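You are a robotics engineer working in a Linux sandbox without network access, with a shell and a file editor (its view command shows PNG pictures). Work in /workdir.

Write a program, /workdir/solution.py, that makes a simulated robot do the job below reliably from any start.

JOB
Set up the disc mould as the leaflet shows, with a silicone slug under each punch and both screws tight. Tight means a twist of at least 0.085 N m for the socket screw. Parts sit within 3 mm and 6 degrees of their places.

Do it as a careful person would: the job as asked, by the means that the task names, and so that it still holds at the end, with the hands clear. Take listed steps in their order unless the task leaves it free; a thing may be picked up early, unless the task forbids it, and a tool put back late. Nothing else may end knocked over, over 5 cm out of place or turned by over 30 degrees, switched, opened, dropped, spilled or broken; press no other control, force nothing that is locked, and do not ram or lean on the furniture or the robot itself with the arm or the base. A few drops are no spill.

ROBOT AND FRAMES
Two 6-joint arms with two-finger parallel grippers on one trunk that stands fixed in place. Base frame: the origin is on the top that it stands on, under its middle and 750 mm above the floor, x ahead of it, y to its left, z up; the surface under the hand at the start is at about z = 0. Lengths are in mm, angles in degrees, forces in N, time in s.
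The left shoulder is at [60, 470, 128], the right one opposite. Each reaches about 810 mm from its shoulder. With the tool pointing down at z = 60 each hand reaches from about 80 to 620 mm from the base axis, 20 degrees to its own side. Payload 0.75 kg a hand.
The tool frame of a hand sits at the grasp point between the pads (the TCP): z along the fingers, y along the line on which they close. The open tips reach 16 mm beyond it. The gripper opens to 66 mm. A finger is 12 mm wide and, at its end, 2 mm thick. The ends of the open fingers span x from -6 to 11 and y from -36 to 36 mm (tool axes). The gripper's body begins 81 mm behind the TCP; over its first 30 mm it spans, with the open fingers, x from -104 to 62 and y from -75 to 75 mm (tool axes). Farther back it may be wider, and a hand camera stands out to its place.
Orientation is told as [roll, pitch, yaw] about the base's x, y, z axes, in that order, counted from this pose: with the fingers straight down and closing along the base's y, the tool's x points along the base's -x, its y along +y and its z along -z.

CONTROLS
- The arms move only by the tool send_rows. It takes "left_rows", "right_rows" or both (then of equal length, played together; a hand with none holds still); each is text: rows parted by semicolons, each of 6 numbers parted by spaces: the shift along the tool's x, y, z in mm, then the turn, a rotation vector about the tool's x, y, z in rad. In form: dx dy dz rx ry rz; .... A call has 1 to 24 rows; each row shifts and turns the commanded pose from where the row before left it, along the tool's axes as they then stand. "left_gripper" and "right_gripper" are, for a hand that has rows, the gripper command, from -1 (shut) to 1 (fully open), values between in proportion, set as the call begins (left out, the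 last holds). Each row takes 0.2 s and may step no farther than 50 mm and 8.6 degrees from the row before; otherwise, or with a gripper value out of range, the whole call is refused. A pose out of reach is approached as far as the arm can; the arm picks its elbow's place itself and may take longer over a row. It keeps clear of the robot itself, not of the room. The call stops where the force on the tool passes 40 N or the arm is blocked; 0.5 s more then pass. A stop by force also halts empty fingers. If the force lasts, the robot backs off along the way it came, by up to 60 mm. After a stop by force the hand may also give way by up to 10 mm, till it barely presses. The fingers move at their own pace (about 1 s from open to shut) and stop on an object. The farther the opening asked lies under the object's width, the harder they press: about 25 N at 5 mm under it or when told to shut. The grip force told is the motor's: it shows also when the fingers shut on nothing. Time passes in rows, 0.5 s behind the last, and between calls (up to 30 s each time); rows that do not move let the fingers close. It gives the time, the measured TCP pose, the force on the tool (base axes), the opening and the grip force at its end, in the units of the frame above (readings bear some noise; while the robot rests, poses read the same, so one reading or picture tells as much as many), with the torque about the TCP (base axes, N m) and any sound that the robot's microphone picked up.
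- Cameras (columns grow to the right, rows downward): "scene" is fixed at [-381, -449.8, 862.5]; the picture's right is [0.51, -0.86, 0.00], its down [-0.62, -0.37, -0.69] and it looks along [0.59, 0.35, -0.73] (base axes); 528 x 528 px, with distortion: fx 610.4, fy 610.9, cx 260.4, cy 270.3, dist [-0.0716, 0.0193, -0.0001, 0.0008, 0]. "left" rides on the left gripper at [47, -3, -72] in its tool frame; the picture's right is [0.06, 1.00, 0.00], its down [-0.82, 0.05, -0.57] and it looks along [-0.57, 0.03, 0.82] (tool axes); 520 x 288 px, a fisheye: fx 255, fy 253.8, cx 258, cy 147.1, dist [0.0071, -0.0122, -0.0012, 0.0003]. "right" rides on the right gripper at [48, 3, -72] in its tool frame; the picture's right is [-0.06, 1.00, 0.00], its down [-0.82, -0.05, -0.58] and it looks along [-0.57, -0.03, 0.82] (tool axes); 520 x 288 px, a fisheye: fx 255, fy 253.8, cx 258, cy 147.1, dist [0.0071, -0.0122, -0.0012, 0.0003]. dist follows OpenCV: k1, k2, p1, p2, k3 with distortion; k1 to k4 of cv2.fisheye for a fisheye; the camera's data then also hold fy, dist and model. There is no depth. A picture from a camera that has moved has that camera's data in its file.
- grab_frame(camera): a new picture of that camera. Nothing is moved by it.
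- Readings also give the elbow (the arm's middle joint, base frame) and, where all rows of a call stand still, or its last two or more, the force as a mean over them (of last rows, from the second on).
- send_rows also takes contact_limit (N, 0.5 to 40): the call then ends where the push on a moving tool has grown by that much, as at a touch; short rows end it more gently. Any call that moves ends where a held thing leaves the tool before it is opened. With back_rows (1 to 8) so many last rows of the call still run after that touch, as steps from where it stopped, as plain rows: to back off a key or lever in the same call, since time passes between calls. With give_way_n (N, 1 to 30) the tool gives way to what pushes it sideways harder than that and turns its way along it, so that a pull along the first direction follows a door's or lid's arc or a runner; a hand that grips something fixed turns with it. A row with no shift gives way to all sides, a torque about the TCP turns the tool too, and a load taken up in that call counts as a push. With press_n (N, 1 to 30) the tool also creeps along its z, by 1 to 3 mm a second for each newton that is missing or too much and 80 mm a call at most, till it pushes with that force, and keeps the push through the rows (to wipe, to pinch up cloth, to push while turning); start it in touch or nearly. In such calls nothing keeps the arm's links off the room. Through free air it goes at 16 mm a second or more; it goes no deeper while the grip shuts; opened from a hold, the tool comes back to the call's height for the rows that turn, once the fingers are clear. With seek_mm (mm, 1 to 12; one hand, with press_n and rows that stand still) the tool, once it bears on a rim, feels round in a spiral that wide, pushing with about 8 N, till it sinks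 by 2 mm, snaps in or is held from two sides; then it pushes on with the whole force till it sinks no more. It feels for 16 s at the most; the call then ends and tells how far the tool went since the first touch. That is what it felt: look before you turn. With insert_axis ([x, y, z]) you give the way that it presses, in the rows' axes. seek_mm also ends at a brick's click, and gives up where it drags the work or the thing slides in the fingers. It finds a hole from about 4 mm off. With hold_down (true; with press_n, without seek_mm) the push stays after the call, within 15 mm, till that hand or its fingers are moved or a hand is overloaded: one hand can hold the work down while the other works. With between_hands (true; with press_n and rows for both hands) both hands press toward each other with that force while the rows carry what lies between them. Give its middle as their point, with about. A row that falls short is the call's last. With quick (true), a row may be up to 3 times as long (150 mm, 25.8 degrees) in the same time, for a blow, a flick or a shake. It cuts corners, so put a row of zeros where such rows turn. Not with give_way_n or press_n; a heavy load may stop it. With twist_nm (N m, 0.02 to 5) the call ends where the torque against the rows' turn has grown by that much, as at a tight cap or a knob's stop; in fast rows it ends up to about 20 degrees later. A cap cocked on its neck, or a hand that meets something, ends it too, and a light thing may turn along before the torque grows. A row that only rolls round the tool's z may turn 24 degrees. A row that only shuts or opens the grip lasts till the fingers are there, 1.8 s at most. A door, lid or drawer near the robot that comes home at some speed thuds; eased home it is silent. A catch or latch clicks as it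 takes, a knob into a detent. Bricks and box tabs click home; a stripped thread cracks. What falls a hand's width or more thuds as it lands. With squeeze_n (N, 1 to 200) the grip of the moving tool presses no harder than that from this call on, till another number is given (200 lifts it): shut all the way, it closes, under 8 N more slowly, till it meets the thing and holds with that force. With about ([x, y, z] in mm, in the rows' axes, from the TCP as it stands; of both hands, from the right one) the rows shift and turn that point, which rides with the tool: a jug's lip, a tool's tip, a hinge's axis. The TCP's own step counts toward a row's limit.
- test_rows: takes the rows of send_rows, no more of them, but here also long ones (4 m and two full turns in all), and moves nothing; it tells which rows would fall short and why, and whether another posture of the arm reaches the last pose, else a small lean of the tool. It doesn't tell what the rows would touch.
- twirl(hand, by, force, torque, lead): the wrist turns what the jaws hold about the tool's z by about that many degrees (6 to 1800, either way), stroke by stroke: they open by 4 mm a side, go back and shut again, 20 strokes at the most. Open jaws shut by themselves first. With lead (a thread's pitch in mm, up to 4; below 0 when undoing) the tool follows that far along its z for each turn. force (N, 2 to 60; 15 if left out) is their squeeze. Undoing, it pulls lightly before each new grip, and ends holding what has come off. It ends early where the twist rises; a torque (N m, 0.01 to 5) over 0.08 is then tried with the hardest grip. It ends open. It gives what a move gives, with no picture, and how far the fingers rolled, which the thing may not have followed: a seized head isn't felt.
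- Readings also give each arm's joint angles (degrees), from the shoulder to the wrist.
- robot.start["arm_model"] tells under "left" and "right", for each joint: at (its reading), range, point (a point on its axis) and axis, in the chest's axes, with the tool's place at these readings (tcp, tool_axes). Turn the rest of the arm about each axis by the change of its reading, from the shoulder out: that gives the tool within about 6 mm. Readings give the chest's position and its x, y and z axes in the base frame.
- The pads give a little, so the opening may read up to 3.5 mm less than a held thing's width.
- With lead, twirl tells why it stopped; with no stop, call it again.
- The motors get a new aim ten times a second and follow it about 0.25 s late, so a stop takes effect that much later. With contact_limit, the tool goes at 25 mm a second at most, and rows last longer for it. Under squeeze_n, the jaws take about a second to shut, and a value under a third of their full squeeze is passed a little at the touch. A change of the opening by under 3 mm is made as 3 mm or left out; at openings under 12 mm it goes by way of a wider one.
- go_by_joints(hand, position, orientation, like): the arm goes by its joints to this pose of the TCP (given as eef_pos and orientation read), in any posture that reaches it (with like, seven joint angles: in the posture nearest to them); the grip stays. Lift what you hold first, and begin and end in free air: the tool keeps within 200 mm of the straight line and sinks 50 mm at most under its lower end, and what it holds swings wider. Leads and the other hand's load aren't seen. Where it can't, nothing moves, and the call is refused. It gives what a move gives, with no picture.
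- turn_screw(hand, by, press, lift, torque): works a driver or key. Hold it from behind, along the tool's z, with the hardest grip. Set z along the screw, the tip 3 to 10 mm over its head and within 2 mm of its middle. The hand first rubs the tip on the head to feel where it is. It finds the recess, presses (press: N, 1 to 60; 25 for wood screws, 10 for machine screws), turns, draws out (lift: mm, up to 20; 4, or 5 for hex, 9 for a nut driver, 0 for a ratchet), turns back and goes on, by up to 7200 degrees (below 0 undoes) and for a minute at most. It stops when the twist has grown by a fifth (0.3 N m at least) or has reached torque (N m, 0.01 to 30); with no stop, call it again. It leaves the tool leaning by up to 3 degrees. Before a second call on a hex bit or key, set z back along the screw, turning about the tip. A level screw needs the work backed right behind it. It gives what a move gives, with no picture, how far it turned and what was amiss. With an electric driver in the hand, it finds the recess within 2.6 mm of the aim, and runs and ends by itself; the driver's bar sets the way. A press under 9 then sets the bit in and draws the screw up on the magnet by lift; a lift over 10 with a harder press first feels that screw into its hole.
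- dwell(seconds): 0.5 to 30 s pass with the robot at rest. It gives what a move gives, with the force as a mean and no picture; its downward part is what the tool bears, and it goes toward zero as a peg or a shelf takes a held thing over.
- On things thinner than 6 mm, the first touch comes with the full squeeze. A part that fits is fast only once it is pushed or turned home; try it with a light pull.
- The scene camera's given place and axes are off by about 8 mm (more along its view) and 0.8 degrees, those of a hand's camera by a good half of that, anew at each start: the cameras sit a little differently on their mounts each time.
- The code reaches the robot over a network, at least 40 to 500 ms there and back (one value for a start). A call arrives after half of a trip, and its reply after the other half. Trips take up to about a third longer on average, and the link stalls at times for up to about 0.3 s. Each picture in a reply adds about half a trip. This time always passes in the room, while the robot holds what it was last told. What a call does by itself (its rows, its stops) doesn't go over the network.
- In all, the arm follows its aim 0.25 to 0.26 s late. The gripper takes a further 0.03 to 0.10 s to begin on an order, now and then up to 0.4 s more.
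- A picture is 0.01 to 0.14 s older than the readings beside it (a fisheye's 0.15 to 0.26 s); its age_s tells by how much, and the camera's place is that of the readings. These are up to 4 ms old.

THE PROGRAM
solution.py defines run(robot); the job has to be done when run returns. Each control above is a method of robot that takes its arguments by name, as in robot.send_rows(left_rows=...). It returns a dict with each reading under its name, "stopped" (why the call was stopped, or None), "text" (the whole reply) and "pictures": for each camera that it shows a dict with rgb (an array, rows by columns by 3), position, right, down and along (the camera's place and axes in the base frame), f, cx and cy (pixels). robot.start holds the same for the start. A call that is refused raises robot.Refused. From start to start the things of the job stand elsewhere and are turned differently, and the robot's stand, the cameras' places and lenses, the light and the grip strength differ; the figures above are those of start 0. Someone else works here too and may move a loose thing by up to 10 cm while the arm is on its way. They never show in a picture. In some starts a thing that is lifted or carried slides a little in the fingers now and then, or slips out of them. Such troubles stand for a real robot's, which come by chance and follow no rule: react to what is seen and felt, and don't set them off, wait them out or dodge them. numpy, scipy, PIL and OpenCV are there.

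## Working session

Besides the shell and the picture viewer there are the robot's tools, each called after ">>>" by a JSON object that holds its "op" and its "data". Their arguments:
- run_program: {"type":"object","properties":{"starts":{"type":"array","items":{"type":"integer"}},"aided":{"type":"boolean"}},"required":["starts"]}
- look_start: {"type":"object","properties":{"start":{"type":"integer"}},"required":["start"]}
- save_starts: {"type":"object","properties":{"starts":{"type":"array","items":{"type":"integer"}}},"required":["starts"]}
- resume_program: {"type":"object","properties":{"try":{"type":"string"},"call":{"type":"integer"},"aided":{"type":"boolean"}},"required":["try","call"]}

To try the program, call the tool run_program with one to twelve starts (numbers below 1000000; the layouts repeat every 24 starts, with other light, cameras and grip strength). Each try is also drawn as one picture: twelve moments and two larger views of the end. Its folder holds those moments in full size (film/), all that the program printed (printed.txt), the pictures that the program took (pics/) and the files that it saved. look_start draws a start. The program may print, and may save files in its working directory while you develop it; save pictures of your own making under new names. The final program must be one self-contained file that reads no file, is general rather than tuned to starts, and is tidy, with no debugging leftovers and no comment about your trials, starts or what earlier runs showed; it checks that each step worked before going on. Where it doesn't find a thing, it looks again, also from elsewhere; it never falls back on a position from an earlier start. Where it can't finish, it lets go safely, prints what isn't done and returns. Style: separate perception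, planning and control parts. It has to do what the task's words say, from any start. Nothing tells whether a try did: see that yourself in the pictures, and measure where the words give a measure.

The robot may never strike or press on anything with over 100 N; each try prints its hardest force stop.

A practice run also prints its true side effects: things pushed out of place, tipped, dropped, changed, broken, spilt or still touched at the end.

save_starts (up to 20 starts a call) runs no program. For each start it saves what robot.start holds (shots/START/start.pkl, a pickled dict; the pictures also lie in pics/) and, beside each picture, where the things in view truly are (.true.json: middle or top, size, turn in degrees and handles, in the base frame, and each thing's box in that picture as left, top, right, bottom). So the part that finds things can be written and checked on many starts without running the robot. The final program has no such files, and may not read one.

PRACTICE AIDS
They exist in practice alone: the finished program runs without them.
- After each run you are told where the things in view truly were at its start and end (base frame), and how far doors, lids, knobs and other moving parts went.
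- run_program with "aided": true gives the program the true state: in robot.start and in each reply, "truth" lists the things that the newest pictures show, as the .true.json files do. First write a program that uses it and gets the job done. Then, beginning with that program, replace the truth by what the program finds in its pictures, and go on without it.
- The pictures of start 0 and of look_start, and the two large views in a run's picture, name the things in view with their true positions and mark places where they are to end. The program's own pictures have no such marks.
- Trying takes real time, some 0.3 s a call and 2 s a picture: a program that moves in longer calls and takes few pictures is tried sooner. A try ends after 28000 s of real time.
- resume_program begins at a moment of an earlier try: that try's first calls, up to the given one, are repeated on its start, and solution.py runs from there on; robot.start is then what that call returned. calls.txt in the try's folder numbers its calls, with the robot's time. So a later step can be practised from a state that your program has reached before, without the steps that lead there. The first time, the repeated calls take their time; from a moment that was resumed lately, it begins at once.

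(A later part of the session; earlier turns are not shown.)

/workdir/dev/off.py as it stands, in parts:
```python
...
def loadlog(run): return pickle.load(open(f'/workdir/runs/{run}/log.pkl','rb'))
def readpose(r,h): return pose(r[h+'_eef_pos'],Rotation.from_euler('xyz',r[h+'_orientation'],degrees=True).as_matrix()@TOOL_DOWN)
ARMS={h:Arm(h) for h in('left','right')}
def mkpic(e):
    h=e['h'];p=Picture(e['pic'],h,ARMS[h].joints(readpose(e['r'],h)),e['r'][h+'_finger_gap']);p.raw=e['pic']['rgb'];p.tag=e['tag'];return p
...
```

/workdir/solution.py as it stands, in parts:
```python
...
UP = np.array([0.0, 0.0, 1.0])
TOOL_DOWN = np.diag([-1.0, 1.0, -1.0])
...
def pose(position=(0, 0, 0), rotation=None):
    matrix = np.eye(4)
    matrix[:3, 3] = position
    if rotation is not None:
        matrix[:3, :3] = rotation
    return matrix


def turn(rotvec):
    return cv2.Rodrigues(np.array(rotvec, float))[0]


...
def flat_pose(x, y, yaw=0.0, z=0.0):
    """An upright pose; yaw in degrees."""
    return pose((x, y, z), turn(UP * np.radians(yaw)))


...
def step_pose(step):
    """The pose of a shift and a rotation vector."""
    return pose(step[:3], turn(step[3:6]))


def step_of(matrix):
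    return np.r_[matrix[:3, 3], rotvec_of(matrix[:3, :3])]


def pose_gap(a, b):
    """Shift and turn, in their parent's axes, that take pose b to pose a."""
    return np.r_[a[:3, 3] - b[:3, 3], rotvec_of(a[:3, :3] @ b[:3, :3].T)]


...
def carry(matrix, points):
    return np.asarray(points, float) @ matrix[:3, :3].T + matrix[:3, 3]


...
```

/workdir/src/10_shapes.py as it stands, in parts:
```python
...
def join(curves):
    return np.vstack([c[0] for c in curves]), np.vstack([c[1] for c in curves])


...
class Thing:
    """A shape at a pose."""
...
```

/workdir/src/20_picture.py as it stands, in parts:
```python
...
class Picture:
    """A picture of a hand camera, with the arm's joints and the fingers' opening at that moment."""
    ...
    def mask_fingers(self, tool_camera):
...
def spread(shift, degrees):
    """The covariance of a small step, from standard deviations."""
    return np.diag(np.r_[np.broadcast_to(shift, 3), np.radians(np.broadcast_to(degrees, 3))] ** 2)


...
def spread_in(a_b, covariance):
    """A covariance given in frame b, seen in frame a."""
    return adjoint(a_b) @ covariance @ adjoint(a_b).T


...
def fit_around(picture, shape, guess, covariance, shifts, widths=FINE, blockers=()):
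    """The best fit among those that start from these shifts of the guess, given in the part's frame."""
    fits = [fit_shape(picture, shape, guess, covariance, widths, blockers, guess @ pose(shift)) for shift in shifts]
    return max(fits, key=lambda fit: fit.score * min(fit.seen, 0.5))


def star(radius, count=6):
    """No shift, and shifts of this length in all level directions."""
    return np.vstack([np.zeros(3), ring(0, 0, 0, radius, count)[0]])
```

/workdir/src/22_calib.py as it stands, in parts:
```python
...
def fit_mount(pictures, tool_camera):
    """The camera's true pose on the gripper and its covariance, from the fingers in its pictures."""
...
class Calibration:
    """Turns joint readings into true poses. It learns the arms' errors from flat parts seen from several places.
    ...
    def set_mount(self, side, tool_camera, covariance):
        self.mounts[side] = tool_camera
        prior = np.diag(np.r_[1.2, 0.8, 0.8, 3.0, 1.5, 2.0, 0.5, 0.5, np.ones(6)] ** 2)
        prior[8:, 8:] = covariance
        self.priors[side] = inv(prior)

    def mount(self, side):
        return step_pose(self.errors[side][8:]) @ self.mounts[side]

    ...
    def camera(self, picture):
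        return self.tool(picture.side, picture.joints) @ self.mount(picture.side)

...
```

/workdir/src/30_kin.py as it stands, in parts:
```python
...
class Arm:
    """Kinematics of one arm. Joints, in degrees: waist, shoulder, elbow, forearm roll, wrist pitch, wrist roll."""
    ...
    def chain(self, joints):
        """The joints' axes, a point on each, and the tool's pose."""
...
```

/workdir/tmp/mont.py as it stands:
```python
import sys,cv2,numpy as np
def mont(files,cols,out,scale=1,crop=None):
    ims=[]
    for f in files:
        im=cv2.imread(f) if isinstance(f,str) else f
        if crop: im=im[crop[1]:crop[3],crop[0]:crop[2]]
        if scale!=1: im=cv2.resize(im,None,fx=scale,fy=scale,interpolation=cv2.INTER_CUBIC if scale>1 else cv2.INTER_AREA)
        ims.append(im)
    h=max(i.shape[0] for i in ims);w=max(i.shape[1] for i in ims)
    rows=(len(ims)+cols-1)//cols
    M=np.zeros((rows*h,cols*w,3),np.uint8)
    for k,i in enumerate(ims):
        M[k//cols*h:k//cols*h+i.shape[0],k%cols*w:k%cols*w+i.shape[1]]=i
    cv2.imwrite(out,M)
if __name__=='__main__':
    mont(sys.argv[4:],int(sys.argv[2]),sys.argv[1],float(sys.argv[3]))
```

```bash
cd /workdir && cat > src/50_hand.py <<'E'


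# ======================================================================================================
# Control: one hand
# ======================================================================================================

class Bump(Trouble):
    """A move was stopped."""


def read_pose(reply, side):
    angles = Rotation.from_euler("xyz", reply[f"{side}_orientation"], degrees=True)
    return pose(reply[f"{side}_eef_pos"], angles.as_matrix() @ TOOL_DOWN)


def rows_text(rows):
    return "; ".join(" ".join(f"{value:.5f}" for value in row) for row in rows)


class Hand:
    """Takes a hand to true poses. Its commands lead the soft joints by their sag and their friction."""

    FRICTION = np.array([0.17, 0.6, 0.33, 0.2, 0.25, 0.2])
    ROWS_PER_CALL = 24

    def __init__(self, robot, side, calibration):
        self.robot, self.side, self.calibration = robot, side, calibration
        self.arm = calibration.arms[side]
        self.reply = robot.start
        self.command = read_pose(self.reply, side)
        self.in_step = False
        self.heading = np.zeros(6)
        self.trim = np.zeros(6)

    @property
    def joints(self):
        return self.arm.joints(read_pose(self.reply, self.side))

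    @property
    def tool(self):
        return self.calibration.tool(self.side, self.joints)

    @property
    def opening(self):
        return self.reply[f"{self.side}_finger_gap"]

    @property
    def force(self):
        return np.array(self.reply[f"{self.side}_ft_force"])

    def lead(self, joints):
        _, points, _ = self.arm.chain(joints)
        reach = norm((points[4] - points[1])[:2]) / 450
        return np.array([0, -0.9 * reach, -0.47, 0, -0.15, 0]) + self.trim + self.FRICTION * self.heading

    def send(self, rows, opening=None, **options):
        """Sends rows. Returns why they were stopped, if they were."""
        if opening is not None:
            options[f"{self.side}_gripper"] = float(np.clip(opening / 33 - 1, -1, 1))
        for first in range(0, len(rows), self.ROWS_PER_CALL):
            part = rows[first:first + self.ROWS_PER_CALL]
            self.reply = self.robot.send_rows(**{f"{self.side}_rows": rows_text(part)}, **options)
            for row in part:
                self.command = self.command @ step_pose(row)
            if self.reply["stopped"] or "press_n" in options:
                self.lose_step()
            if self.reply["stopped"]:
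                return self.reply["stopped"]
        return None

    def lose_step(self):
        """The robot has changed its commanded pose by itself."""
        self.command, self.in_step = read_pose(self.reply, self.side), False

    def regain_step(self):
        """Sets the commanded pose anew. The hand has to be in free air."""
        if not self.in_step:
            self.command = self.arm.tool(self.joints + self.lead(self.joints) - self.FRICTION * self.heading)
            angles = Rotation.from_matrix(self.command[:3, :3] @ TOOL_DOWN).as_euler("xyz", degrees=True)
            self.reply = self.robot.go_by_joints(hand=self.side, position=self.command[:3, 3].tolist(),
                                                 orientation=angles.tolist())
            self.in_step = True

    def rows_along(self, path):
        """Rows that take the joint readings along a path."""
        rows, before, command = [], self.joints, self.command
        for joints in path:
            moves = np.abs(joints - before) > 0.04
            self.heading = np.where(moves, np.sign(joints - before), self.heading)
            before = np.where(moves, joints, before)
            after = self.arm.tool(joints + self.lead(joints))
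            step = step_of(inv(command) @ after)
            count = int(max(norm(step[:3]) / 48, norm(step[3:]) / 0.147)) + 1
            between = [command @ step_pose(step * k / count) for k in range(count + 1)]
            rows += [step_of(inv(a) @ b) for a, b in zip(between, between[1:])]
            command = after
        return rows

    def follow(self, path, **options):
        stopped = self.send(self.rows_along(path), **options)
        if stopped:
            raise Bump(f"the {self.side} arm was stopped: {stopped}")

    def swing(self, *stations, **options):
        """Goes through these joint readings in free air."""
        self.regain_step()
        stations = (self.joints,) + stations
        self.follow([joints for a, b in zip(stations, stations[1:]) for joints in self.arm.between(a, b)], **options)

    def line_to(self, target, pace):
        """Joint readings along the straight way to a true pose, so many mm apart."""
        start = self.tool
        step = step_of(inv(start) @ target)
        count = int(max(norm(step[:3]), 200 * norm(step[3:])) / pace) + 1
        return [self.calibration.joints(self.side, start @ step_pose(step * (k + 1) / count)) for k in range(count)]

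    def slide(self, target, pace=12.0, **options):
        self.follow(self.line_to(target, pace), **options)

    def settle(self, target, tolerance=0.6, point=(0, 0, 0), tries=6):
        """Corrects in free air until a point of the tool is where the true pose puts it. Returns what it misses by."""
        goal = self.calibration.joints(self.side, target)
        for attempt in range(tries + 1):
            miss = norm(carry(self.tool, point) - carry(target, point))
            if miss < tolerance or attempt == tries:
                return miss
            error = goal - self.joints
            self.trim += np.where(error * self.heading > 0, 0.8, 0.4) * np.clip(error, -0.7, 0.7)
            self.follow([goal])

    def set_opening(self, opening, **options):
        self.send(np.zeros((1, 6)), opening, **options)

    def look(self):
        data = self.robot.grab_frame(camera=self.side)["pictures"][self.side]
        picture = Picture(data, self.side, self.joints, self.opening)
        if self.side in self.calibration.mounts:
            picture.mask_fingers(self.calibration.mount(self.side))
        return picture
E
cat >> src/30_kin.py <<'E'

    def between(self, start, end, pace=38.0):
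        """Joints on the way from start to end, near enough to each other for one row each, slower at both ends."""
        samples = [self.tool(start + (end - start) * share) for share in np.linspace(0, 1, 5)]
        gaps = np.array([pose_gap(a, b) for a, b in zip(samples, samples[1:])])
        count = int(4 * max(norm(gaps[:, :3], axis=1).max(), 290 * norm(gaps[:, 3:], axis=1).max()) / pace) + 1
        shares = np.r_[0.4, np.arange(1, count), count - 0.4, count] / count
        return [start + (end - start) * share for share in shares]


def tool_at(place, heading, lean=0.0):
    """The tool's pose with its camera facing this way, and its fingers leaning forward; in degrees."""
    return pose(place, turn(UP * np.radians(heading)) @ turn((0, -np.radians(lean), 0)) @ TOOL_DOWN)
E
cat > build.sh <<'E'
#!/bin/bash
# usage: build.sh [dev script]  -> solution.py
cd /workdir
if [ -n "$1" ]; then cat src/[0-8]*.py dev/devlib.py "$1" > solution.py; else cat src/*.py > solution.py; fi
python -m py_compile solution.py && wc -l solution.py
E
chmod +x build.sh
cat > dev/devlib.py <<'E'


# ---- dev only ----
import pickle
np.set_printoptions(precision=2,suppress=True,linewidth=200)
LOG=[];TXT=[]
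def note(*a): TXT.append(' '.join(str(x) for x in a))
class Spy:
    def __init__(s,robot): s._r=robot;s.start=robot.start;s.Refused=robot.Refused;s.last=robot.start;s.n=0;s.tag=''
    def __getattr__(s,name):
        f=getattr(s._r,name)
        def g(**k):
            r=f(**k);s.n+=1
            if name=='grab_frame': LOG.append(dict(kind='pic',n=s.n,tag=s.tag,h=k['camera'],r=s.last,pic=r['pictures'][k['camera']],truth=r.get('truth')))
            else:
                rr={a:b for a,b in r.items() if a!='pictures'};LOG.append(dict(kind=name,n=s.n,k=k,r=rr,tag=s.tag))
                if name!='test_rows': s.last=rr
            return r
        return g
def dump(robot,**extra):
    pickle.dump(dict(log=LOG,start=robot.start,**extra),open('log.pkl','wb'));open('notes.txt','w').write('\n'.join(TXT)+'\n')
def tpose(t): return flat_pose(t['centre'][0],t['centre'][1],t['yaw'],t['foot_top_z'][0])
def nominal_mount(start,h):
    p=start['pictures'][h];return inv(read_pose(start,h))@pose(p['position'],Rotation.from_matrix(np.c_[p['right'],p['down'],p['along']]).as_matrix())
E
cat > dev/e1.py <<'E'
PARK=np.array([35,-8,100,0,112,0.])
def setup(robot):
    cal=Calibration({h:Arm(h) for h in('left','right')});H={h:Hand(robot,h,cal) for h in cal.arms}
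    T=robot.start['truth'];B=Thing(BOLSTER,tpose([t for t in T if t['name']=='mould bolster'][0]))
    for h,A in H.items():
        A.swing(PARK);pics=[A.look()]
        for w in (65,95):A.swing(np.array([w,-8,105,0,112,0.]));pics.append(A.look())
        cal.set_mount(h,*fit_mount(pics,nominal_mount(robot.start,h)))
        b=B.place;az=np.degrees(np.arctan2(b[1]-A.arm.shoulder[1],b[0]-60));u=turn(UP*np.radians(az))[:,0]
        for i,(dy,back,z,lean) in enumerate(((0,60,140,0),(-50,40,120,0),(45,30,120,5),(0,70,110,20))):
            A.swing(A.arm.joints(tool_at(np.r_[b[:2],0]-u*back+UP*z,az+dy*A.arm.sign,lean)));p=A.look()
            g=inv(cal.camera(p))@B.pose
            f=fit_around(p,BOLSTER,g,spread_in(inv(g),spread(8,3)),np.vstack([star(8),star(17,10),star(26,14)]) if i<2 else star(4,3),COARSE)
            note('bol',h,f.score,f.seen)
            if f.score>.6:cal.add(p,f,B)
        A.swing(PARK)
    return cal,H,B,T
def azim(A,p): return np.degrees(np.arctan2(p[1]-A.arm.shoulder[1],p[0]-60))
def run(robot):
    robot=Spy(robot)
    try:
        cal,H,B,T=setup(robot)
        t0=[t for t in T if t['name']=='mould bolster'][0];off=B.place-tpose(t0)[:3,3];note('off',off)
        for name,h,zs in(('cavity insert','left',45),('retainer plate','left',20),('press plate','left',20),('brass punch','right',32),('silicone slug','right',20),('socket screw','right',45),('guide pillar','right',90),('stem thermometer','right',55)):
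            A=H[h];c=[t for t in T if t['name']==name];t=max(c,key=lambda t:norm(np.array(t['centre'][:2])-A.arm.shoulder[:2]))
            p=np.r_[t['centre'][:2],0]+off;az=azim(A,p)
            if name in('socket screw','guide pillar','stem thermometer'):az=10
            robot.tag=name
            top=cal.joints(h,tool_at(p+UP*170,az,0));A.swing(top)
            for lean,back,up in((0,0,40),(0,0,12),(-12,-15,25) if 'plate' in name else (25,35,14)):
                u=turn(UP*np.radians(az))[:,0];X=tool_at(p+UP*(zs+up)-u*back,az,lean);A.slide(X,20)
                errs=[pose_gap(A.tool,X)[:3]]
                for i in range(5):
                    A.settle(X,.1,tries=1);errs.append(pose_gap(A.tool,X)[:3])
                note(name,lean,norm(errs,axis=1),A.trim);A.look()
            A.slide(tool_at(p+UP*170,az,0),20)
            if name=='press plate':A.swing(PARK)
    finally: dump(robot,cal=(cal.errors,cal.mounts),B=B.pose)
E
./build.sh dev/e1.py
```

```text
833 solution.py
```

>>> {"op": "run_program", "data": {"starts": [0], "aided": true}}

```text
start 0: the program ran to its end; ended at 257 s after 213 calls; force stops 0; side effects: none; picture: runs/007_start0/film.png
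truly, at the start (base frame, mm): mould bolster middle [206.0, -31.0, 14.0], turned -53.0 degrees; cavity insert middle [71.0, 120.0, 20.0], turned -108.0 degrees; silicone slug middle [161.0, -240.0, 6.0], turned -119.0 degrees; brass punch middle [105.0, -194.0, 14.0], turned -66.0 degrees; cavity insert middle [74.0, 179.0, 20.0], turned -60.0 degrees; silicone slug middle [193.0, -302.0, 6.0], turned -57.0 degrees; brass punch middle [99.0, -280.0, 14.0], turned -79.0 degrees; silicone slug middle [179.0, -339.0, 6.0], turned -87.0 degrees; brass punch middle [178.0, -400.0, 14.0], turned -81.0 degrees; retainer plate middle [176.0, 216.0, 6.0], turned -89.0 degrees; press plate middle [280.0, 218.0, 6.0], turned -115.0 degrees; guide pillar middle [257.0, -312.0, 44.0], turned -88.0 degrees; guide pillar middle [259.0, -362.0, 44.0], turned -88.0 degrees; stem thermometer middle [262.0, -420.0, 28.0], turned -88.0 degrees; socket screw middle [253.0, -222.0, 26.0], turned -88.0 degrees; socket screw middle [255.0, -264.0, 26.0], turned -88.0 degrees
truly, at the end (base frame, mm): mould bolster middle [206.0, -31.0, 14.0], turned -53.0 degrees; cavity insert middle [71.0, 120.0, 20.0], turned -108.0 degrees; silicone slug middle [161.0, -240.0, 6.0], turned -119.0 degrees; brass punch middle [105.0, -194.0, 14.0], turned -66.0 degrees; cavity insert middle [74.0, 179.0, 20.0], turned -60.0 degrees; silicone slug middle [193.0, -302.0, 6.0], turned -57.0 degrees; brass punch middle [99.0, -280.0, 14.0], turned -79.0 degrees; silicone slug middle [179.0, -339.0, 6.0], turned -87.0 degrees; brass punch middle [178.0, -400.0, 14.0], turned -81.0 degrees; retainer plate middle [176.0, 216.0, 6.0], turned -89.0 degrees; press plate middle [280.0, 218.0, 6.0], turned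 -115.0 degrees; guide pillar middle [257.0, -312.0, 44.0], turned -88.0 degrees; guide pillar middle [259.0, -362.0, 44.0], turned -88.0 degrees; stem thermometer middle [262.0, -420.0, 28.0], turned -88.0 degrees; socket screw middle [253.0, -222.0, 26.0], turned -88.0 degrees; socket screw middle [255.0, -264.0, 26.0], turned -88.0 degrees
```

```bash
cd /workdir && cat runs/007_start0/notes.txt; cat >> dev/off.py <<'E'
def loadrun(run):
    d=loadlog(run);cal=Calibration(ARMS)
    if 'cal' in d: cal.errors,cal.mounts=d['cal']
    pics=[mkpic(e) for e in d['log'] if e['kind']=='pic']
    for p,e in zip(pics,[e for e in d['log'] if e['kind']=='pic']):
        p.n=e.get('n');p.truth=e.get('truth')
        if p.side in cal.mounts:p.mask_fingers(cal.mount(p.side))
    return d,cal,pics
E
python - <<'E'
from dev.off import *
d,cal,pics=loadrun('007_start0')
ps=[p for p in pics if p.tag]
mont([p.raw[...,::-1] for i,p in enumerate(ps) if i%3>0],4,'tmp/a.png',1,crop=(90,20,430,288))
print([e['r']['text'] for e in d['log'] if e['kind']=='send_rows'][-1])
E
```

```text
bol left 0.9496868164772609 0.9715909090909091
bol left 0.9522858691238206 0.8096590909090909
bol left 0.9495409964090631 0.7215909090909091
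bol left 0.9188230988245368 0.8806818181818182
bol right 0.9306994643059021 0.9460227272727273
bol right 0.9385513145869351 0.7784090909090909
bol right 0.9084831192738182 0.8039772727272727
bol right 0.9256823117922328 0.90625
off [-0.06 -1.46  0.  ]
cavity insert 0 [2.11 1.68 2.05 1.52 1.18 1.57] [ 0.11 -0.08  0.09  0.05  0.08  0.08]
cavity insert 0 [0.85 1.01 1.29 0.44 2.04 0.55] [ 0.08 -0.05  0.04  0.02  0.34  0.1 ]
cavity insert 25 [1.15 1.05 1.65 2.74 0.77 2.57] [ 0.06  0.26 -0.    0.03 -0.04  0.04]
retainer plate 0 [2.14 0.93 1.38 0.3  0.22 1.45] [-0.19  0.05  0.2   0.06  0.13 -0.1 ]
retainer plate 0 [1.61 1.11 0.42 0.99 1.28 0.58] [-0.15 -0.29  0.19 -0.    0.28 -0.22]
retainer plate -12 [0.47 0.63 1.7  1.27 1.57 0.65] [-0.15 -0.15  0.16 -0.03  0.25 -0.18]
press plate 0 [1.5  0.23 0.91 1.44 1.36 0.48] [-0.11 -0.4   0.6  -0.24  0.01 -0.11]
press plate 0 [2.51 2.43 2.12 1.6  1.66 1.75] [-0.28 -0.18  0.36 -0.02  0.16 -0.2 ]
press plate -12 [2.42 0.97 1.11 1.29 1.   1.75] [-0.02 -0.13  0.25 -0.09  0.24 -0.04]
brass punch 0 [2.79 1.02 0.87 0.91 0.29 0.29] [ 0.04  0.1   0.17 -0.    0.19  0.03]
brass punch 0 [1.26 0.46 2.16 0.83 1.08 0.43] [-0.06  0.09  0.2   0.   -0.05  0.01]
brass punch 25 [1.97 0.07 0.07 0.07 0.07 0.07] [ 0.19  0.03  0.4  -0.28 -0.06  0.29]
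silicone slug 0 [1.95 0.71 0.73 1.61 2.2  2.3 ] [-0.15 -0.03  0.03 -0.04  0.27 -0.37]
silicone slug 0 [0.84 1.7  1.38 0.61 1.63 1.43] [-0.12  0.11 -0.04  0.09  0.21 -0.3 ]
silicone slug 25 [2.3  2.4  1.32 0.45 3.73 2.52] [-0.39  0.54  0.03  0.54 -0.31 -0.68]
socket screw 0 [2.86 2.52 0.84 1.58 0.84 1.81] [ 0.01 -0.11  0.12  0.02 -0.07 -0.08]
socket screw 0 [2.88 0.96 1.65 1.17 1.2  1.17] [-0.07 -0.19  0.27  0.15  0.07 -0.27]
socket screw 25 [2.1  0.66 2.46 0.7  1.45 0.65] [-0.27  0.04  0.16 -0.11  0.   -0.25]
guide pillar 0 [1.57 2.51 1.41 1.63 2.24 1.04] [-0.19  0.23 -0.31 -0.02  0.2  -0.16]
guide pillar 0 [2.68 0.73 0.8  0.59 0.55 1.12] [ 0.06  0.1   0.05 -0.01 -0.06  0.05]
guide pillar 25 [2.42 1.95 0.39 2.13 0.96 1.68] [-0.12  0.17 -0.21 -0.08  0.15 -0.07]
stem thermometer 0 [2.48 0.7  0.94 2.84 1.6  1.08] [ 0.11  0.17 -0.06 -0.08  0.01  0.19]
stem thermometer 0 [1.78 1.23 0.83 1.66 1.89 1.23] [ 0.16  0.17 -0.03 -0.16 -0.04  0.4 ]
stem thermometer 25 [2.18 1.25 2.76 0.71 1.07 2.2 ] [-0.13  0.47 -0.13  0.01 -0.08 -0.2 ]
clock: 257.1
left_eef_pos: [251.2, 334.9, 246.0]
left_orientation: [-0.1, 23.2, -34.9]
left_ft_force: [-1.1, 0.2, -0.8]
left_moment: [0.0, 0.02, -0.02]
left_finger_gap: 66.0
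left_gripper_force: 0.1
left_joint angles: [35.1, -8.8, 0.0, 99.6, 0.2, 112.5, 0.2]
left_elbow: [71.0, 463.0, 434.1]
right_eef_pos: [274.0, -426.6, 167.6]
right_orientation: [-4.3, -0.8, 11.0]
right_ft_force: [-4.6, -2.0, -4.6]
right_moment: [0.02, -0.18, 0.05]
right_finger_gap: 66.0
right_gripper_force: 0.0
right_joint angles: [15.4, -26.0, 0.0, 127.0, -4.4, 78.7, 5.3]
right_elbow: [-15.0, -491.0, 424.0]
right joints allow a turn about the tool's z of: [170.0, -180.0]
chest position: [0.0, -0.2, 127.8]
chest axes: [[1.0, 0.0, 0.0], [0.0, 1.0, 0.0], [0.0, 0.0, 1.0]]
```

View /workdir/tmp/a.png

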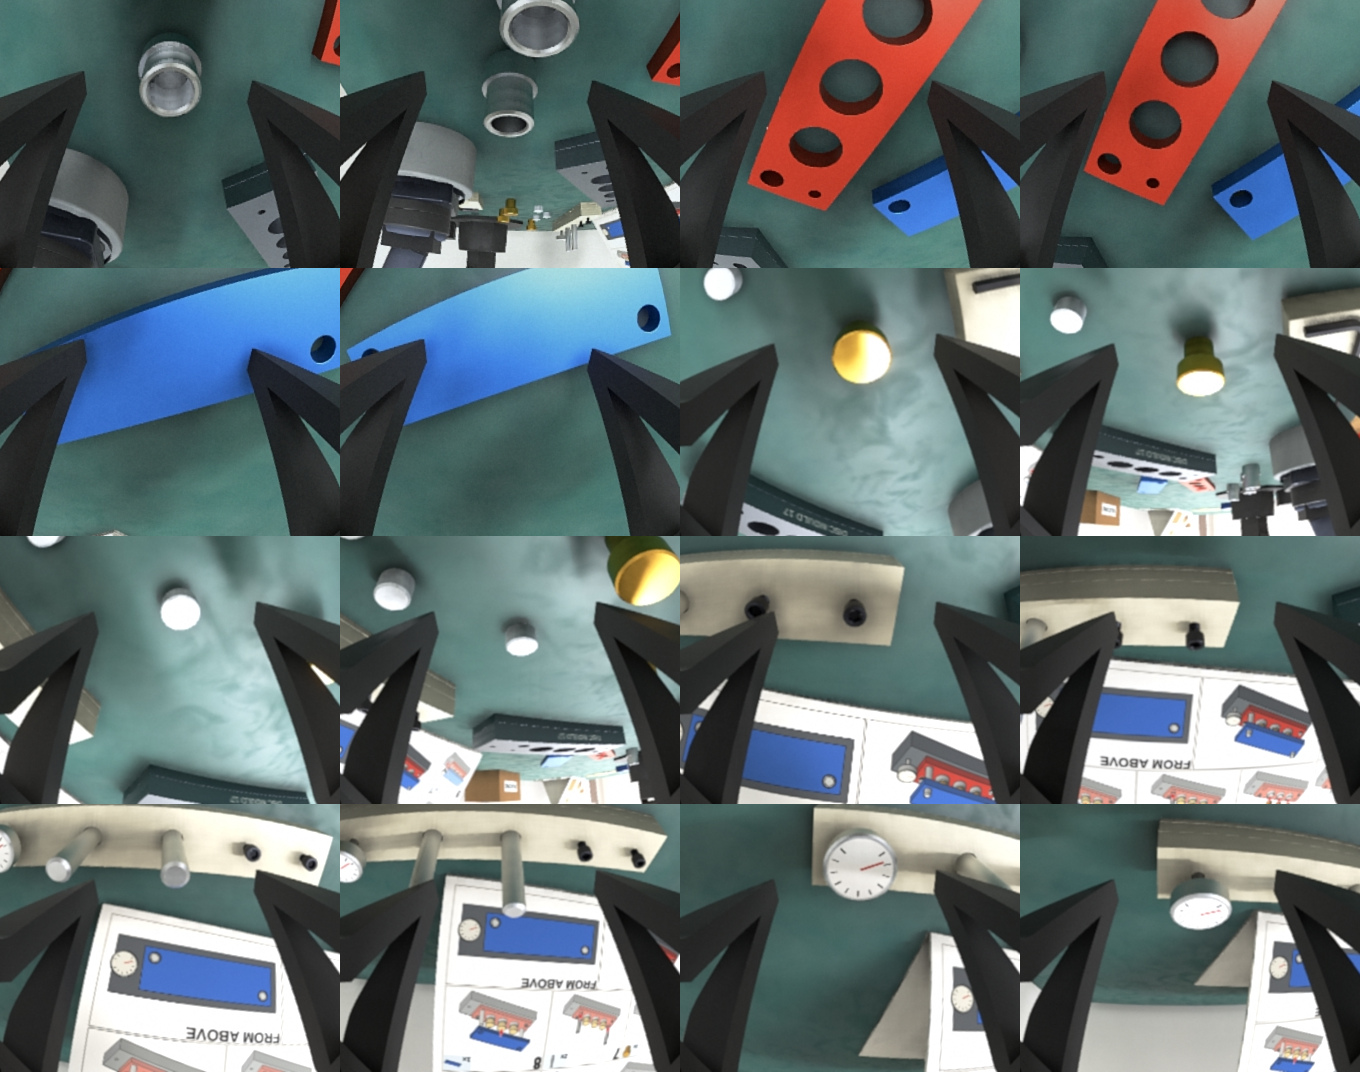

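```bash
cd /workdir && python - <<'E'
from dev.off import *
d,cal,pics=loadrun('007_start0')
cmd={}
k=0
for e in d['log']:
    if e['kind']=='go_by_joints':
        h=e['k']['hand'];cmd[h]=pose(e['k']['position'],Rotation.from_euler('xyz',e['k']['orientation'],degrees=True).as_matrix()@TOOL_DOWN);pc=pq=np.zeros(6)
    if e['kind']=='send_rows':
        h='left' if 'left_rows' in e['k'] else 'right'
        rows=np.array([[float(x) for x in r.split()] for r in e['k'][h+'_rows'].split(';')])
        for r in rows:cmd[h]=cmd[h]@step_pose(r)
        c=ARMS[h].joints(cmd[h]);q=ARMS[h].joints(readpose(e['r'],h))
        if e['tag'] in('cavity insert','silicone slug'):print(len(rows),'dc',np.clip(c-pc,-9,9),'dq',np.clip(q-pq,-9,9),'lag',c-q)
        pc,pq=c,q
E
```

```text
11 dc [ 9.    9.    1.88 -4.   -9.    1.6 ] dq [ 9.    9.    0.79 -3.97 -9.    1.4 ] lag [ 0.34 -0.52 -0.24 -0.15 -0.16  0.13]
5 dc [-0.    5.28  9.    0.4  -9.   -0.4 ] dq [ 0.18  5.    9.    0.29 -9.   -0.3 ] lag [ 0.16 -0.24  0.09 -0.04 -0.21  0.03]
1 dc [-0.   -1.25  0.19 -0.49  0.57  0.49] dq [ 0.04 -0.11  0.5  -0.45  0.03  0.24] lag [ 0.11 -1.38 -0.21 -0.09  0.33  0.27]
1 dc [-0.36 -0.01 -0.76  0.48  0.13 -0.01] dq [-0.07 -0.03 -0.04  0.01  0.27  0.01] lag [-0.18 -1.36 -0.94  0.39  0.19  0.25]
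1 dc [ 0.01  0.01 -0.18  0.16 -0.55 -0.01] dq [-0.26 -0.13 -0.33  0.68 -0.04 -0.06] lag [ 0.08 -1.23 -0.78 -0.12 -0.32  0.3 ]
1 dc [ 0.45  1.26  0.71 -0.59 -0.06  0.02] dq [ 0.25  0.32 -0.06 -0.68 -0.07  0.05] lag [ 0.28 -0.29 -0.02 -0.03 -0.32  0.26]
1 dc [ 0.02 -1.27  0.14  0.48 -0.01 -0.01] dq [ 0.07 -0.36  0.17  0.33 -0.2   0.03] lag [ 0.23 -1.2  -0.05  0.11 -0.13  0.22]
2 dc [-0.34  3.87  2.56 -0.4  -5.23 -0.4 ] dq [-0.01  2.67  2.7  -0.31 -5.38 -0.06] lag [-0.1   0.01 -0.19  0.03  0.02 -0.12]
1 dc [-0.03  0.15 -0.71  0.47  0.64 -0.  ] dq [-0.02  0.18  0.05  0.35  0.06 -0.21] lag [-0.11 -0.02 -0.96  0.15  0.6   0.08]
1 dc [-0.01  0.01 -0.15 -0.47  0.23  0.48] dq [-0.    0.07 -0.13 -0.22  0.47  0.29] lag [-0.12 -0.09 -0.98 -0.1   0.36  0.28]
1 dc [-0.01 -1.23 -0.05  0.42 -0.58 -0.43] dq [-0.16  0.02 -0.2   0.23 -0.03 -0.28] lag [ 0.02 -1.34 -0.82  0.09 -0.19  0.13]
1 dc [ 0.4  -0.07  0.72 -0.47 -0.13  0.48] dq [ 0.21 -0.03 -0.05 -0.24 -0.4   0.46] lag [ 0.21 -1.37 -0.06 -0.15  0.09  0.15]
1 dc [-0.37 -0.04  0.15  0.42  0.6  -0.5 ] dq [-0.05  0.    0.05  0.    0.34 -0.27] lag [-0.11 -1.42  0.04  0.27  0.35 -0.09]
5 dc [ 0. -9.  9. -0. -9.  0.] dq [-0.08 -9.    9.    0.21 -9.    0.08] lag [-0.03 -0.85 -0.14  0.06 -0.14 -0.17]
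1 dc [ 0.36  1.31 -0.68 -0.46 -0.07 -0.06] dq [ 0.34  0.21  0.06 -0.52 -0.19  0.05] lag [ 0.    0.24 -0.88  0.12 -0.03 -0.28]
1 dc [-0.45  0.05 -0.09  0.55  0.54 -0.1 ] dq [-0.31  0.15 -0.11  0.86  0.46 -0.71] lag [-0.14  0.14 -0.86 -0.19  0.05  0.34]
1 dc [ 0.01 -1.23  0.   -0.6  -0.65  0.64] dq [ 0.04 -0.59 -0.04 -1.18 -0.05  1.38] lag [-0.16 -0.5  -0.82  0.38 -0.55 -0.41]
1 dc [ 0.    1.4   0.68  0.67 -0.25 -0.68] dq [-0.12  0.52 -0.    1.07 -0.43 -1.16] lag [-0.03  0.38 -0.13 -0.01 -0.37  0.07]
1 dc [ 0.39 -0.01  0.04 -0.55  0.55  0.55] dq [ 0.47  0.39  0.1  -0.81 -0.07  0.78] lag [-0.11 -0.01 -0.19  0.24  0.25 -0.17]
6 dc [-0.34  9.   -9.    0.4   9.   -0.4 ] dq [-0.16  9.   -9.    0.67  9.   -0.32] lag [-0.29  0.33 -1.57 -0.02  0.89 -0.26]
5 dc [-9.   -6.55  5.56  0.    0.55 -0.  ] dq [-9.   -5.89  4.63  0.02  1.13 -0.29] lag [ 0.04 -0.85 -0.03  0.05  0.05 -0.03]
6 dc [ 0.  9.  9.  0. -9.  0.] dq [-0.01  9.    9.    0.03 -9.   -0.17] lag [ 0.05 -0.48  0.67  0.02 -0.54  0.14]
1 dc [ 0.36 -1.44  0.33  0.07 -0.06  0.42] dq [ 0.06 -0.64  0.6   0.11 -0.37 -0.08] lag [ 0.35 -1.28  0.4  -0.02 -0.23  0.63]
1 dc [-0.01  0.01 -0.74 -0.01  0.62  0.1 ] dq [ 0.08 -0.28  0.06 -0.01  0.05  0.48] lag [ 0.26 -0.99 -0.41 -0.02  0.34  0.25]
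1 dc [-0.38  1.33 -0.21 -0.    0.19 -0.54] dq [ 0.08  0.27  0.   -0.12  0.13  0.05] lag [-0.21  0.07 -0.61  0.1   0.39 -0.34]
1 dc [-0.15  0.04 -0.21  0.09  0.09 -0.32] dq [ 0.    0.07 -0.    0.01  0.13 -0.01] lag [-0.36  0.05 -0.82  0.18  0.35 -0.65]
1 dc [-0.15 -0.01 -0.21  0.08 -0.01 -0.31] dq [-0.15  0.23 -0.1   0.01  0.03 -0.66] lag [-0.36 -0.19 -0.92  0.25  0.31 -0.31]
2 dc [ 0.    4.05  3.19 -0.   -7.08  0.4 ] dq [-0.11  3.74  2.3   0.08 -6.63  0.46] lag [-0.26  0.12 -0.04  0.17 -0.14 -0.36]
1 dc [ 0.37  0.05  0.05  0.01 -0.   -0.48] dq [ 0.09  0.48  0.03 -0.01 -0.12 -0.09] lag [ 0.01 -0.31 -0.02  0.19 -0.03 -0.75]
1 dc [-0.01 -1.37  0.03  0.02  0.55 -0.08] dq [ 0.05 -0.75  0.12  0.18  0.19 -0.78] lag [-0.05 -0.93 -0.11  0.03  0.33 -0.05]
1 dc [-0.37  1.33 -0.69 -0.46 -0.53  0.67] dq [-0.1   0.08  0.1  -0.3  -0.26  0.42] lag [-0.33  0.32 -0.9  -0.13  0.06  0.2 ]
1 dc [ 0.01  0.2  -0.14  0.46  0.57  0.2 ] dq [-0.1   0.43 -0.22  0.01  0.54  0.86] lag [-0.22  0.08 -0.81  0.32  0.09 -0.46]
1 dc [ 0.39 -1.27  0.68  0.11 -0.64 -0.64] dq [ 0.13 -0.46  0.09  0.26 -0.58 -0.81] lag [ 0.03 -0.73 -0.23  0.17  0.03 -0.3 ]
5 dc [-0.  -9.   9.  -0.4 -9.   0.4] dq [ 0.14 -9.    9.   -0.37 -9.    0.26] lag [-0.11 -0.04 -0.16  0.14 -0.58 -0.16]
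1 dc [-0.4   1.48  0.02  0.5  -0.3  -0.42] dq [-0.59  0.91  0.28  0.81 -0.6  -0.65] lag [ 0.09  0.53 -0.43 -0.17 -0.28  0.07]
1 dc [ 0.52 -1.27 -0.76 -0.63  0.59  0.64] dq [ 0.56 -0.66 -0.16 -0.35  0.43  0.46] lag [ 0.04 -0.08 -1.03 -0.45 -0.13  0.25]
1 dc [-0.39  1.39 -0.08 -0.17 -0.59  0.11] dq [ 0.06  0.86 -0.42 -0.7   0.17  0.51] lag [-0.4   0.45 -0.69  0.07 -0.88 -0.15]
1 dc [-0.14 -1.35  0.79  0.59 -0.31 -0.55] dq [ 0.06 -0.85  0.18 -0.3  -0.61  0.74] lag [-0.61 -0.05 -0.08  0.97 -0.58 -1.44]
1 dc [-0.19  1.39  0.11  0.56  0.59 -0.56] dq [-0.39  0.61  0.52  1.21 -0.16 -1.5 ] lag [-0.41  0.73 -0.49  0.31  0.17 -0.5 ]
8 dc [ 0.34  7.98 -9.   -0.4   9.    0.4 ] dq [-0.03  8.83 -9.   -0.04  9.   -0.02] lag [-0.04 -0.12 -0.78 -0.05  0.34 -0.08]
```

```bash
cd /workdir && python - <<'E'
from dev.off import *
d,cal,pics=loadrun('007_start0')
ps=[p for p in pics if p.tag]
def z(p,x,y,h=50,s=4): 
    im=cv2.resize(p.raw[max(0,y-h):y+h,x-h:x+h,::-1],None,fx=s,fy=s,interpolation=cv2.INTER_CUBIC);return (255*(im/255)**.7).astype(np.uint8)
mont([z(ps[1],260,100),z(ps[2],260,125),z(ps[2],290,50),z(ps[11],270,120),z(ps[17],265,120),z(ps[23],270,125)],3,'tmp/a.png')
E
```

```text
(no output)
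```

View /workdir/tmp/a.png

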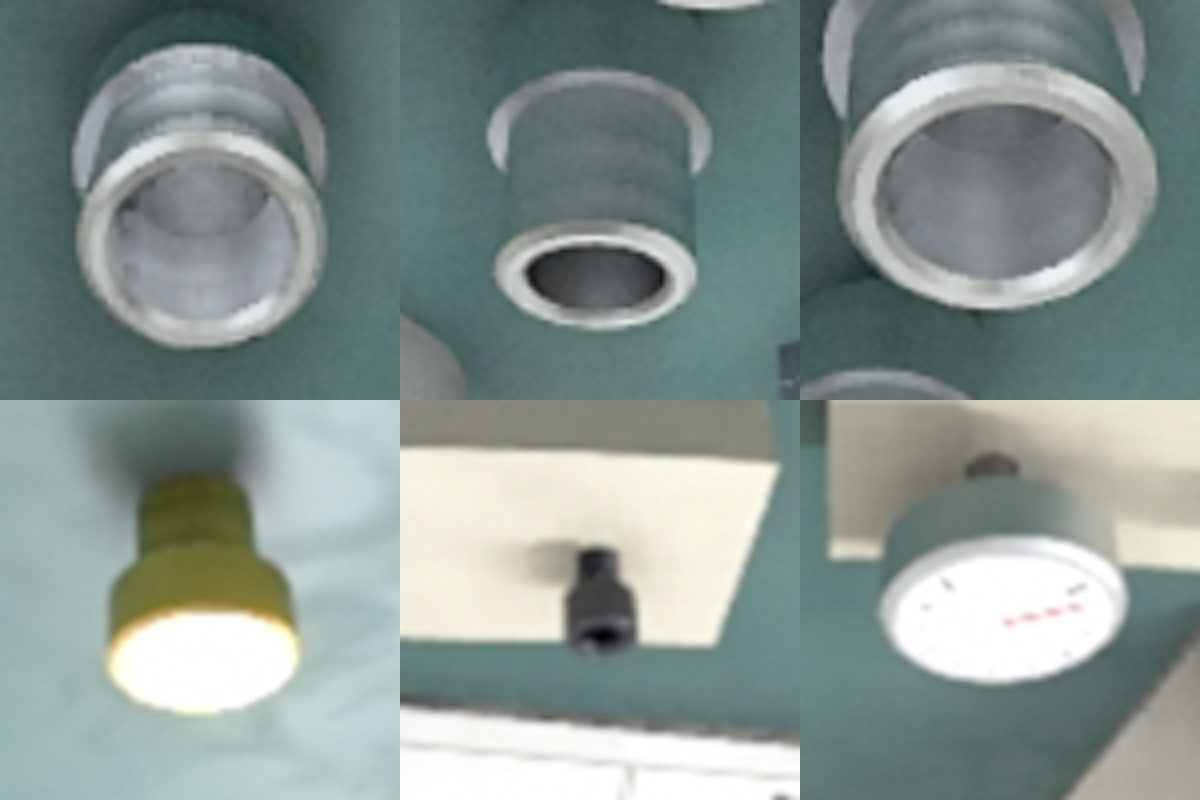

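```bash
cd /workdir && cat > dev/e2.py <<'E'
def run(robot):
    robot=Spy(robot)
    try:
        cal=Calibration({h:Arm(h) for h in('left','right')});A=Hand(robot,'right',cal)
        q0=A.arm.joints(tool_at((170,-60,150),75,10));A.swing(q0);c0=A.arm.joints(A.command)
        def goto(c,still=0):
            A.send(np.r_[[step_of(inv(A.command)@A.arm.tool(c))],np.zeros((still,6))])
        for j,st in ((0,.06),(1,.15),(2,.1),(3,.08),(4,.08)):
            out=[]
            for k in list(range(1,11))+list(range(9,-11,-1))+list(range(-9,1)):
                c=c0.copy();c[j]+=k*st;goto(c);out.append(np.r_[k*st,A.joints-q0])
            out=np.array(out);note('joint',j);note(' '.join('%.2f:%.2f'%(o[0],o[1+j]) for o in out));note('others sd',out[:,1:].std(0))
        for j in (0,1,3):
          for s in (1,-1,1,-1):
            c=c0.copy();c[j]+=s*(1.2 if j==1 else .5);goto(c);o=[A.joints-q0]
            for i in range(3):goto(c);o.append(A.joints-q0)
            A.reply=robot.dwell(seconds=3);o.append(A.joints-q0)
            note('step',j,s,np.array(o)[:,j],np.array(o).std(0))
    finally: dump(robot)
E
./build.sh dev/e2.py
```

```text
814 solution.py
```

>>> {"op": "run_program", "data": {"starts": [0], "aided": true}}

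```text
start 0: the program ran to its end; ended at 298 s after 262 calls; force stops 0; side effects: none; picture: runs/008_start0/film.png
truly, at the start (base frame, mm): mould bolster middle [206.0, -31.0, 14.0], turned -53.0 degrees; cavity insert middle [71.0, 120.0, 20.0], turned -108.0 degrees; silicone slug middle [161.0, -240.0, 6.0], turned -119.0 degrees; brass punch middle [105.0, -194.0, 14.0], turned -66.0 degrees; cavity insert middle [74.0, 179.0, 20.0], turned -60.0 degrees; silicone slug middle [193.0, -302.0, 6.0], turned -57.0 degrees; brass punch middle [99.0, -280.0, 14.0], turned -79.0 degrees; silicone slug middle [179.0, -339.0, 6.0], turned -87.0 degrees; brass punch middle [178.0, -400.0, 14.0], turned -81.0 degrees; retainer plate middle [176.0, 216.0, 6.0], turned -89.0 degrees; press plate middle [280.0, 218.0, 6.0], turned -115.0 degrees; guide pillar middle [257.0, -312.0, 44.0], turned -88.0 degrees; guide pillar middle [259.0, -362.0, 44.0], turned -88.0 degrees; stem thermometer middle [262.0, -420.0, 28.0], turned -88.0 degrees; socket screw middle [253.0, -222.0, 26.0], turned -88.0 degrees; socket screw middle [255.0, -264.0, 26.0], turned -88.0 degrees
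truly, at the end (base frame, mm): mould bolster middle [206.0, -31.0, 14.0], turned -53.0 degrees; cavity insert middle [71.0, 120.0, 20.0], turned -108.0 degrees; silicone slug middle [161.0, -240.0, 6.0], turned -119.0 degrees; brass punch middle [105.0, -194.0, 14.0], turned -66.0 degrees; cavity insert middle [74.0, 179.0, 20.0], turned -60.0 degrees; silicone slug middle [193.0, -302.0, 6.0], turned -57.0 degrees; brass punch middle [99.0, -280.0, 14.0], turned -79.0 degrees; cavity insert middle [108.0, 298.0, 20.0], turned -103.0 degrees; silicone slug middle [179.0, -339.0, 6.0], turned -87.0 degrees; brass punch middle [178.0, -400.0, 14.0], turned -81.0 degrees; retainer plate middle [176.0, 216.0, 6.0], turned -89.0 degrees; press plate middle [280.0, 218.0, 6.0], turned -115.0 degrees; guide pillar middle [257.0, -312.0, 44.0], turned -88.0 degrees; guide pillar middle [259.0, -362.0, 44.0], turned -88.0 degrees; stem thermometer middle [262.0, -420.0, 28.0], turned -88.0 degrees; socket screw middle [253.0, -222.0, 26.0], turned -88.0 degrees
```

```bash
cd /workdir && cat runs/008_start0/notes.txt
```

```text
joint 0
0.06:-0.09 0.12:0.05 0.18:0.07 0.24:0.28 0.30:0.41 0.36:0.41 0.42:0.54 0.48:0.54 0.54:0.54 0.60:0.57 0.54:0.57 0.48:0.57 0.42:0.58 0.36:0.58 0.30:0.58 0.24:0.54 0.18:0.55 0.12:0.53 0.06:0.39 0.00:0.37 -0.06:0.28 -0.12:0.22 -0.18:0.22 -0.24:0.03 -0.30:0.02 -0.36:-0.17 -0.42:-0.28 -0.48:-0.28 -0.54:-0.35 -0.60:-0.35 -0.54:-0.34 -0.48:-0.40 -0.42:-0.39 -0.36:-0.39 -0.30:-0.34 -0.24:-0.28 -0.18:-0.10 -0.12:-0.05 -0.06:0.09 0.00:0.08
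others sd [0.35 0.12 0.14 0.11 0.17 0.13]
joint 1
0.15:0.57 0.30:0.53 0.45:0.58 0.60:0.55 0.75:0.83 0.90:1.00 1.05:1.01 1.20:1.24 1.35:1.36 1.50:1.44 1.35:1.54 1.20:1.53 1.05:1.56 0.90:1.59 0.75:1.53 0.60:1.59 0.45:1.53 0.30:1.54 0.15:1.49 0.00:1.48 -0.15:1.29 -0.30:1.20 -0.45:1.02 -0.60:1.01 -0.75:0.77 -0.90:0.56 -1.05:0.47 -1.20:0.25 -1.35:0.25 -1.50:0.04 -1.35:0.02 -1.20:0.01 -1.05:-0.01 -0.90:-0.03 -0.75:-0.10 -0.60:-0.09 -0.45:-0.09 -0.30:-0.10 -0.15:-0.10 0.00:-0.06
others sd [0.02 0.63 0.08 0.02 0.13 0.09]
joint 2
0.10:0.26 0.20:0.34 0.30:0.36 0.40:0.32 0.50:0.37 0.60:0.58 0.70:0.64 0.80:0.91 0.90:1.04 1.00:1.21 0.90:1.20 0.80:1.10 0.70:1.16 0.60:1.02 0.50:0.96 0.40:0.80 0.30:0.77 0.20:0.72 0.10:0.62 0.00:0.50 -0.10:0.25 -0.20:0.31 -0.30:0.06 -0.40:0.01 -0.50:-0.04 -0.60:-0.12 -0.70:-0.16 -0.80:-0.57 -0.90:-0.72 -1.00:-0.80 -0.90:-0.74 -0.80:-0.73 -0.70:-0.76 -0.60:-0.65 -0.50:-0.54 -0.40:-0.30 -0.30:-0.25 -0.20:-0.21 -0.10:-0.24 0.00:-0.18
others sd [0.04 0.14 0.62 0.08 0.23 0.06]
joint 3
0.08:0.08 0.16:0.09 0.24:0.08 0.32:0.61 0.40:0.52 0.48:0.52 0.56:0.50 0.64:0.50 0.72:0.50 0.80:0.73 0.72:0.73 0.64:0.72 0.56:0.72 0.48:0.72 0.40:0.72 0.32:0.72 0.24:0.42 0.16:0.42 0.08:0.42 0.00:0.42 -0.08:0.10 -0.16:0.10 -0.24:0.10 -0.32:0.10 -0.40:-0.09 -0.48:-0.21 -0.56:-0.20 -0.64:-0.20 -0.72:-0.52 -0.80:-0.51 -0.72:-0.51 -0.64:-0.51 -0.56:-0.53 -0.48:-0.53 -0.40:-0.31 -0.32:-0.19 -0.24:-0.19 -0.16:-0.19 -0.08:0.00 0.00:-0.00
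others sd [0.03 0.03 0.07 0.42 0.1  0.05]
joint 4
0.08:-0.25 0.16:-0.25 0.24:-0.27 0.32:-0.28 0.40:-0.06 0.48:0.04 0.56:0.02 0.64:-0.01 0.72:0.08 0.80:0.10 0.72:0.10 0.64:0.10 0.56:0.22 0.48:0.22 0.40:0.23 0.32:0.02 0.24:0.00 0.16:0.03 0.08:0.05 0.00:0.08 -0.08:-0.03 -0.16:-0.00 -0.24:0.02 -0.32:0.02 -0.40:-0.47 -0.48:-0.50 -0.56:-0.50 -0.64:-0.47 -0.72:-0.61 -0.80:-0.57 -0.72:-0.75 -0.64:-0.75 -0.56:-0.73 -0.48:-0.76 -0.40:-0.76 -0.32:-0.76 -0.24:-0.61 -0.16:-0.61 -0.08:-0.61 0.00:-0.63
others sd [0.03 0.02 0.06 0.15 0.34 0.04]
step 0 1 [0.46 0.46 0.48 0.48 0.49] [0.01 0.02 0.02 0.   0.05 0.01]
step 0 -1 [ 0.03  0.01  0.01  0.01 -0.01] [0.01 0.01 0.03 0.   0.02 0.01]
step 0 1 [0.55 0.56 0.56 0.56 0.59] [0.01 0.   0.01 0.   0.01 0.01]
step 0 -1 [-0.01 -0.02 -0.02 -0.02 -0.05] [0.01 0.   0.01 0.   0.   0.01]
step 1 1 [1.25 1.29 1.34 1.33 1.36] [0.05 0.04 0.04 0.06 0.05 0.06]
step 1 -1 [0.32 0.29 0.21 0.2  0.07] [0.01 0.09 0.06 0.   0.04 0.01]
step 1 1 [1.04 1.04 1.05 1.12 1.1 ] [0.01 0.03 0.06 0.   0.05 0.02]
step 1 -1 [0.19 0.2  0.19 0.18 0.09] [0.01 0.04 0.04 0.   0.04 0.01]
step 3 1 [0.49 0.61 0.61 0.61 0.61] [0.01 0.03 0.02 0.05 0.09 0.03]
step 3 -1 [-0.19 -0.29 -0.29 -0.29 -0.29] [0.   0.01 0.02 0.04 0.03 0.01]
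step 3 1 [0.68 0.77 0.77 0.77 0.78] [0.01 0.02 0.05 0.04 0.04 0.02]
step 3 -1 [-0.28 -0.28 -0.28 -0.28 -0.28] [0.01 0.01 0.02 0.   0.02 0.01]
```

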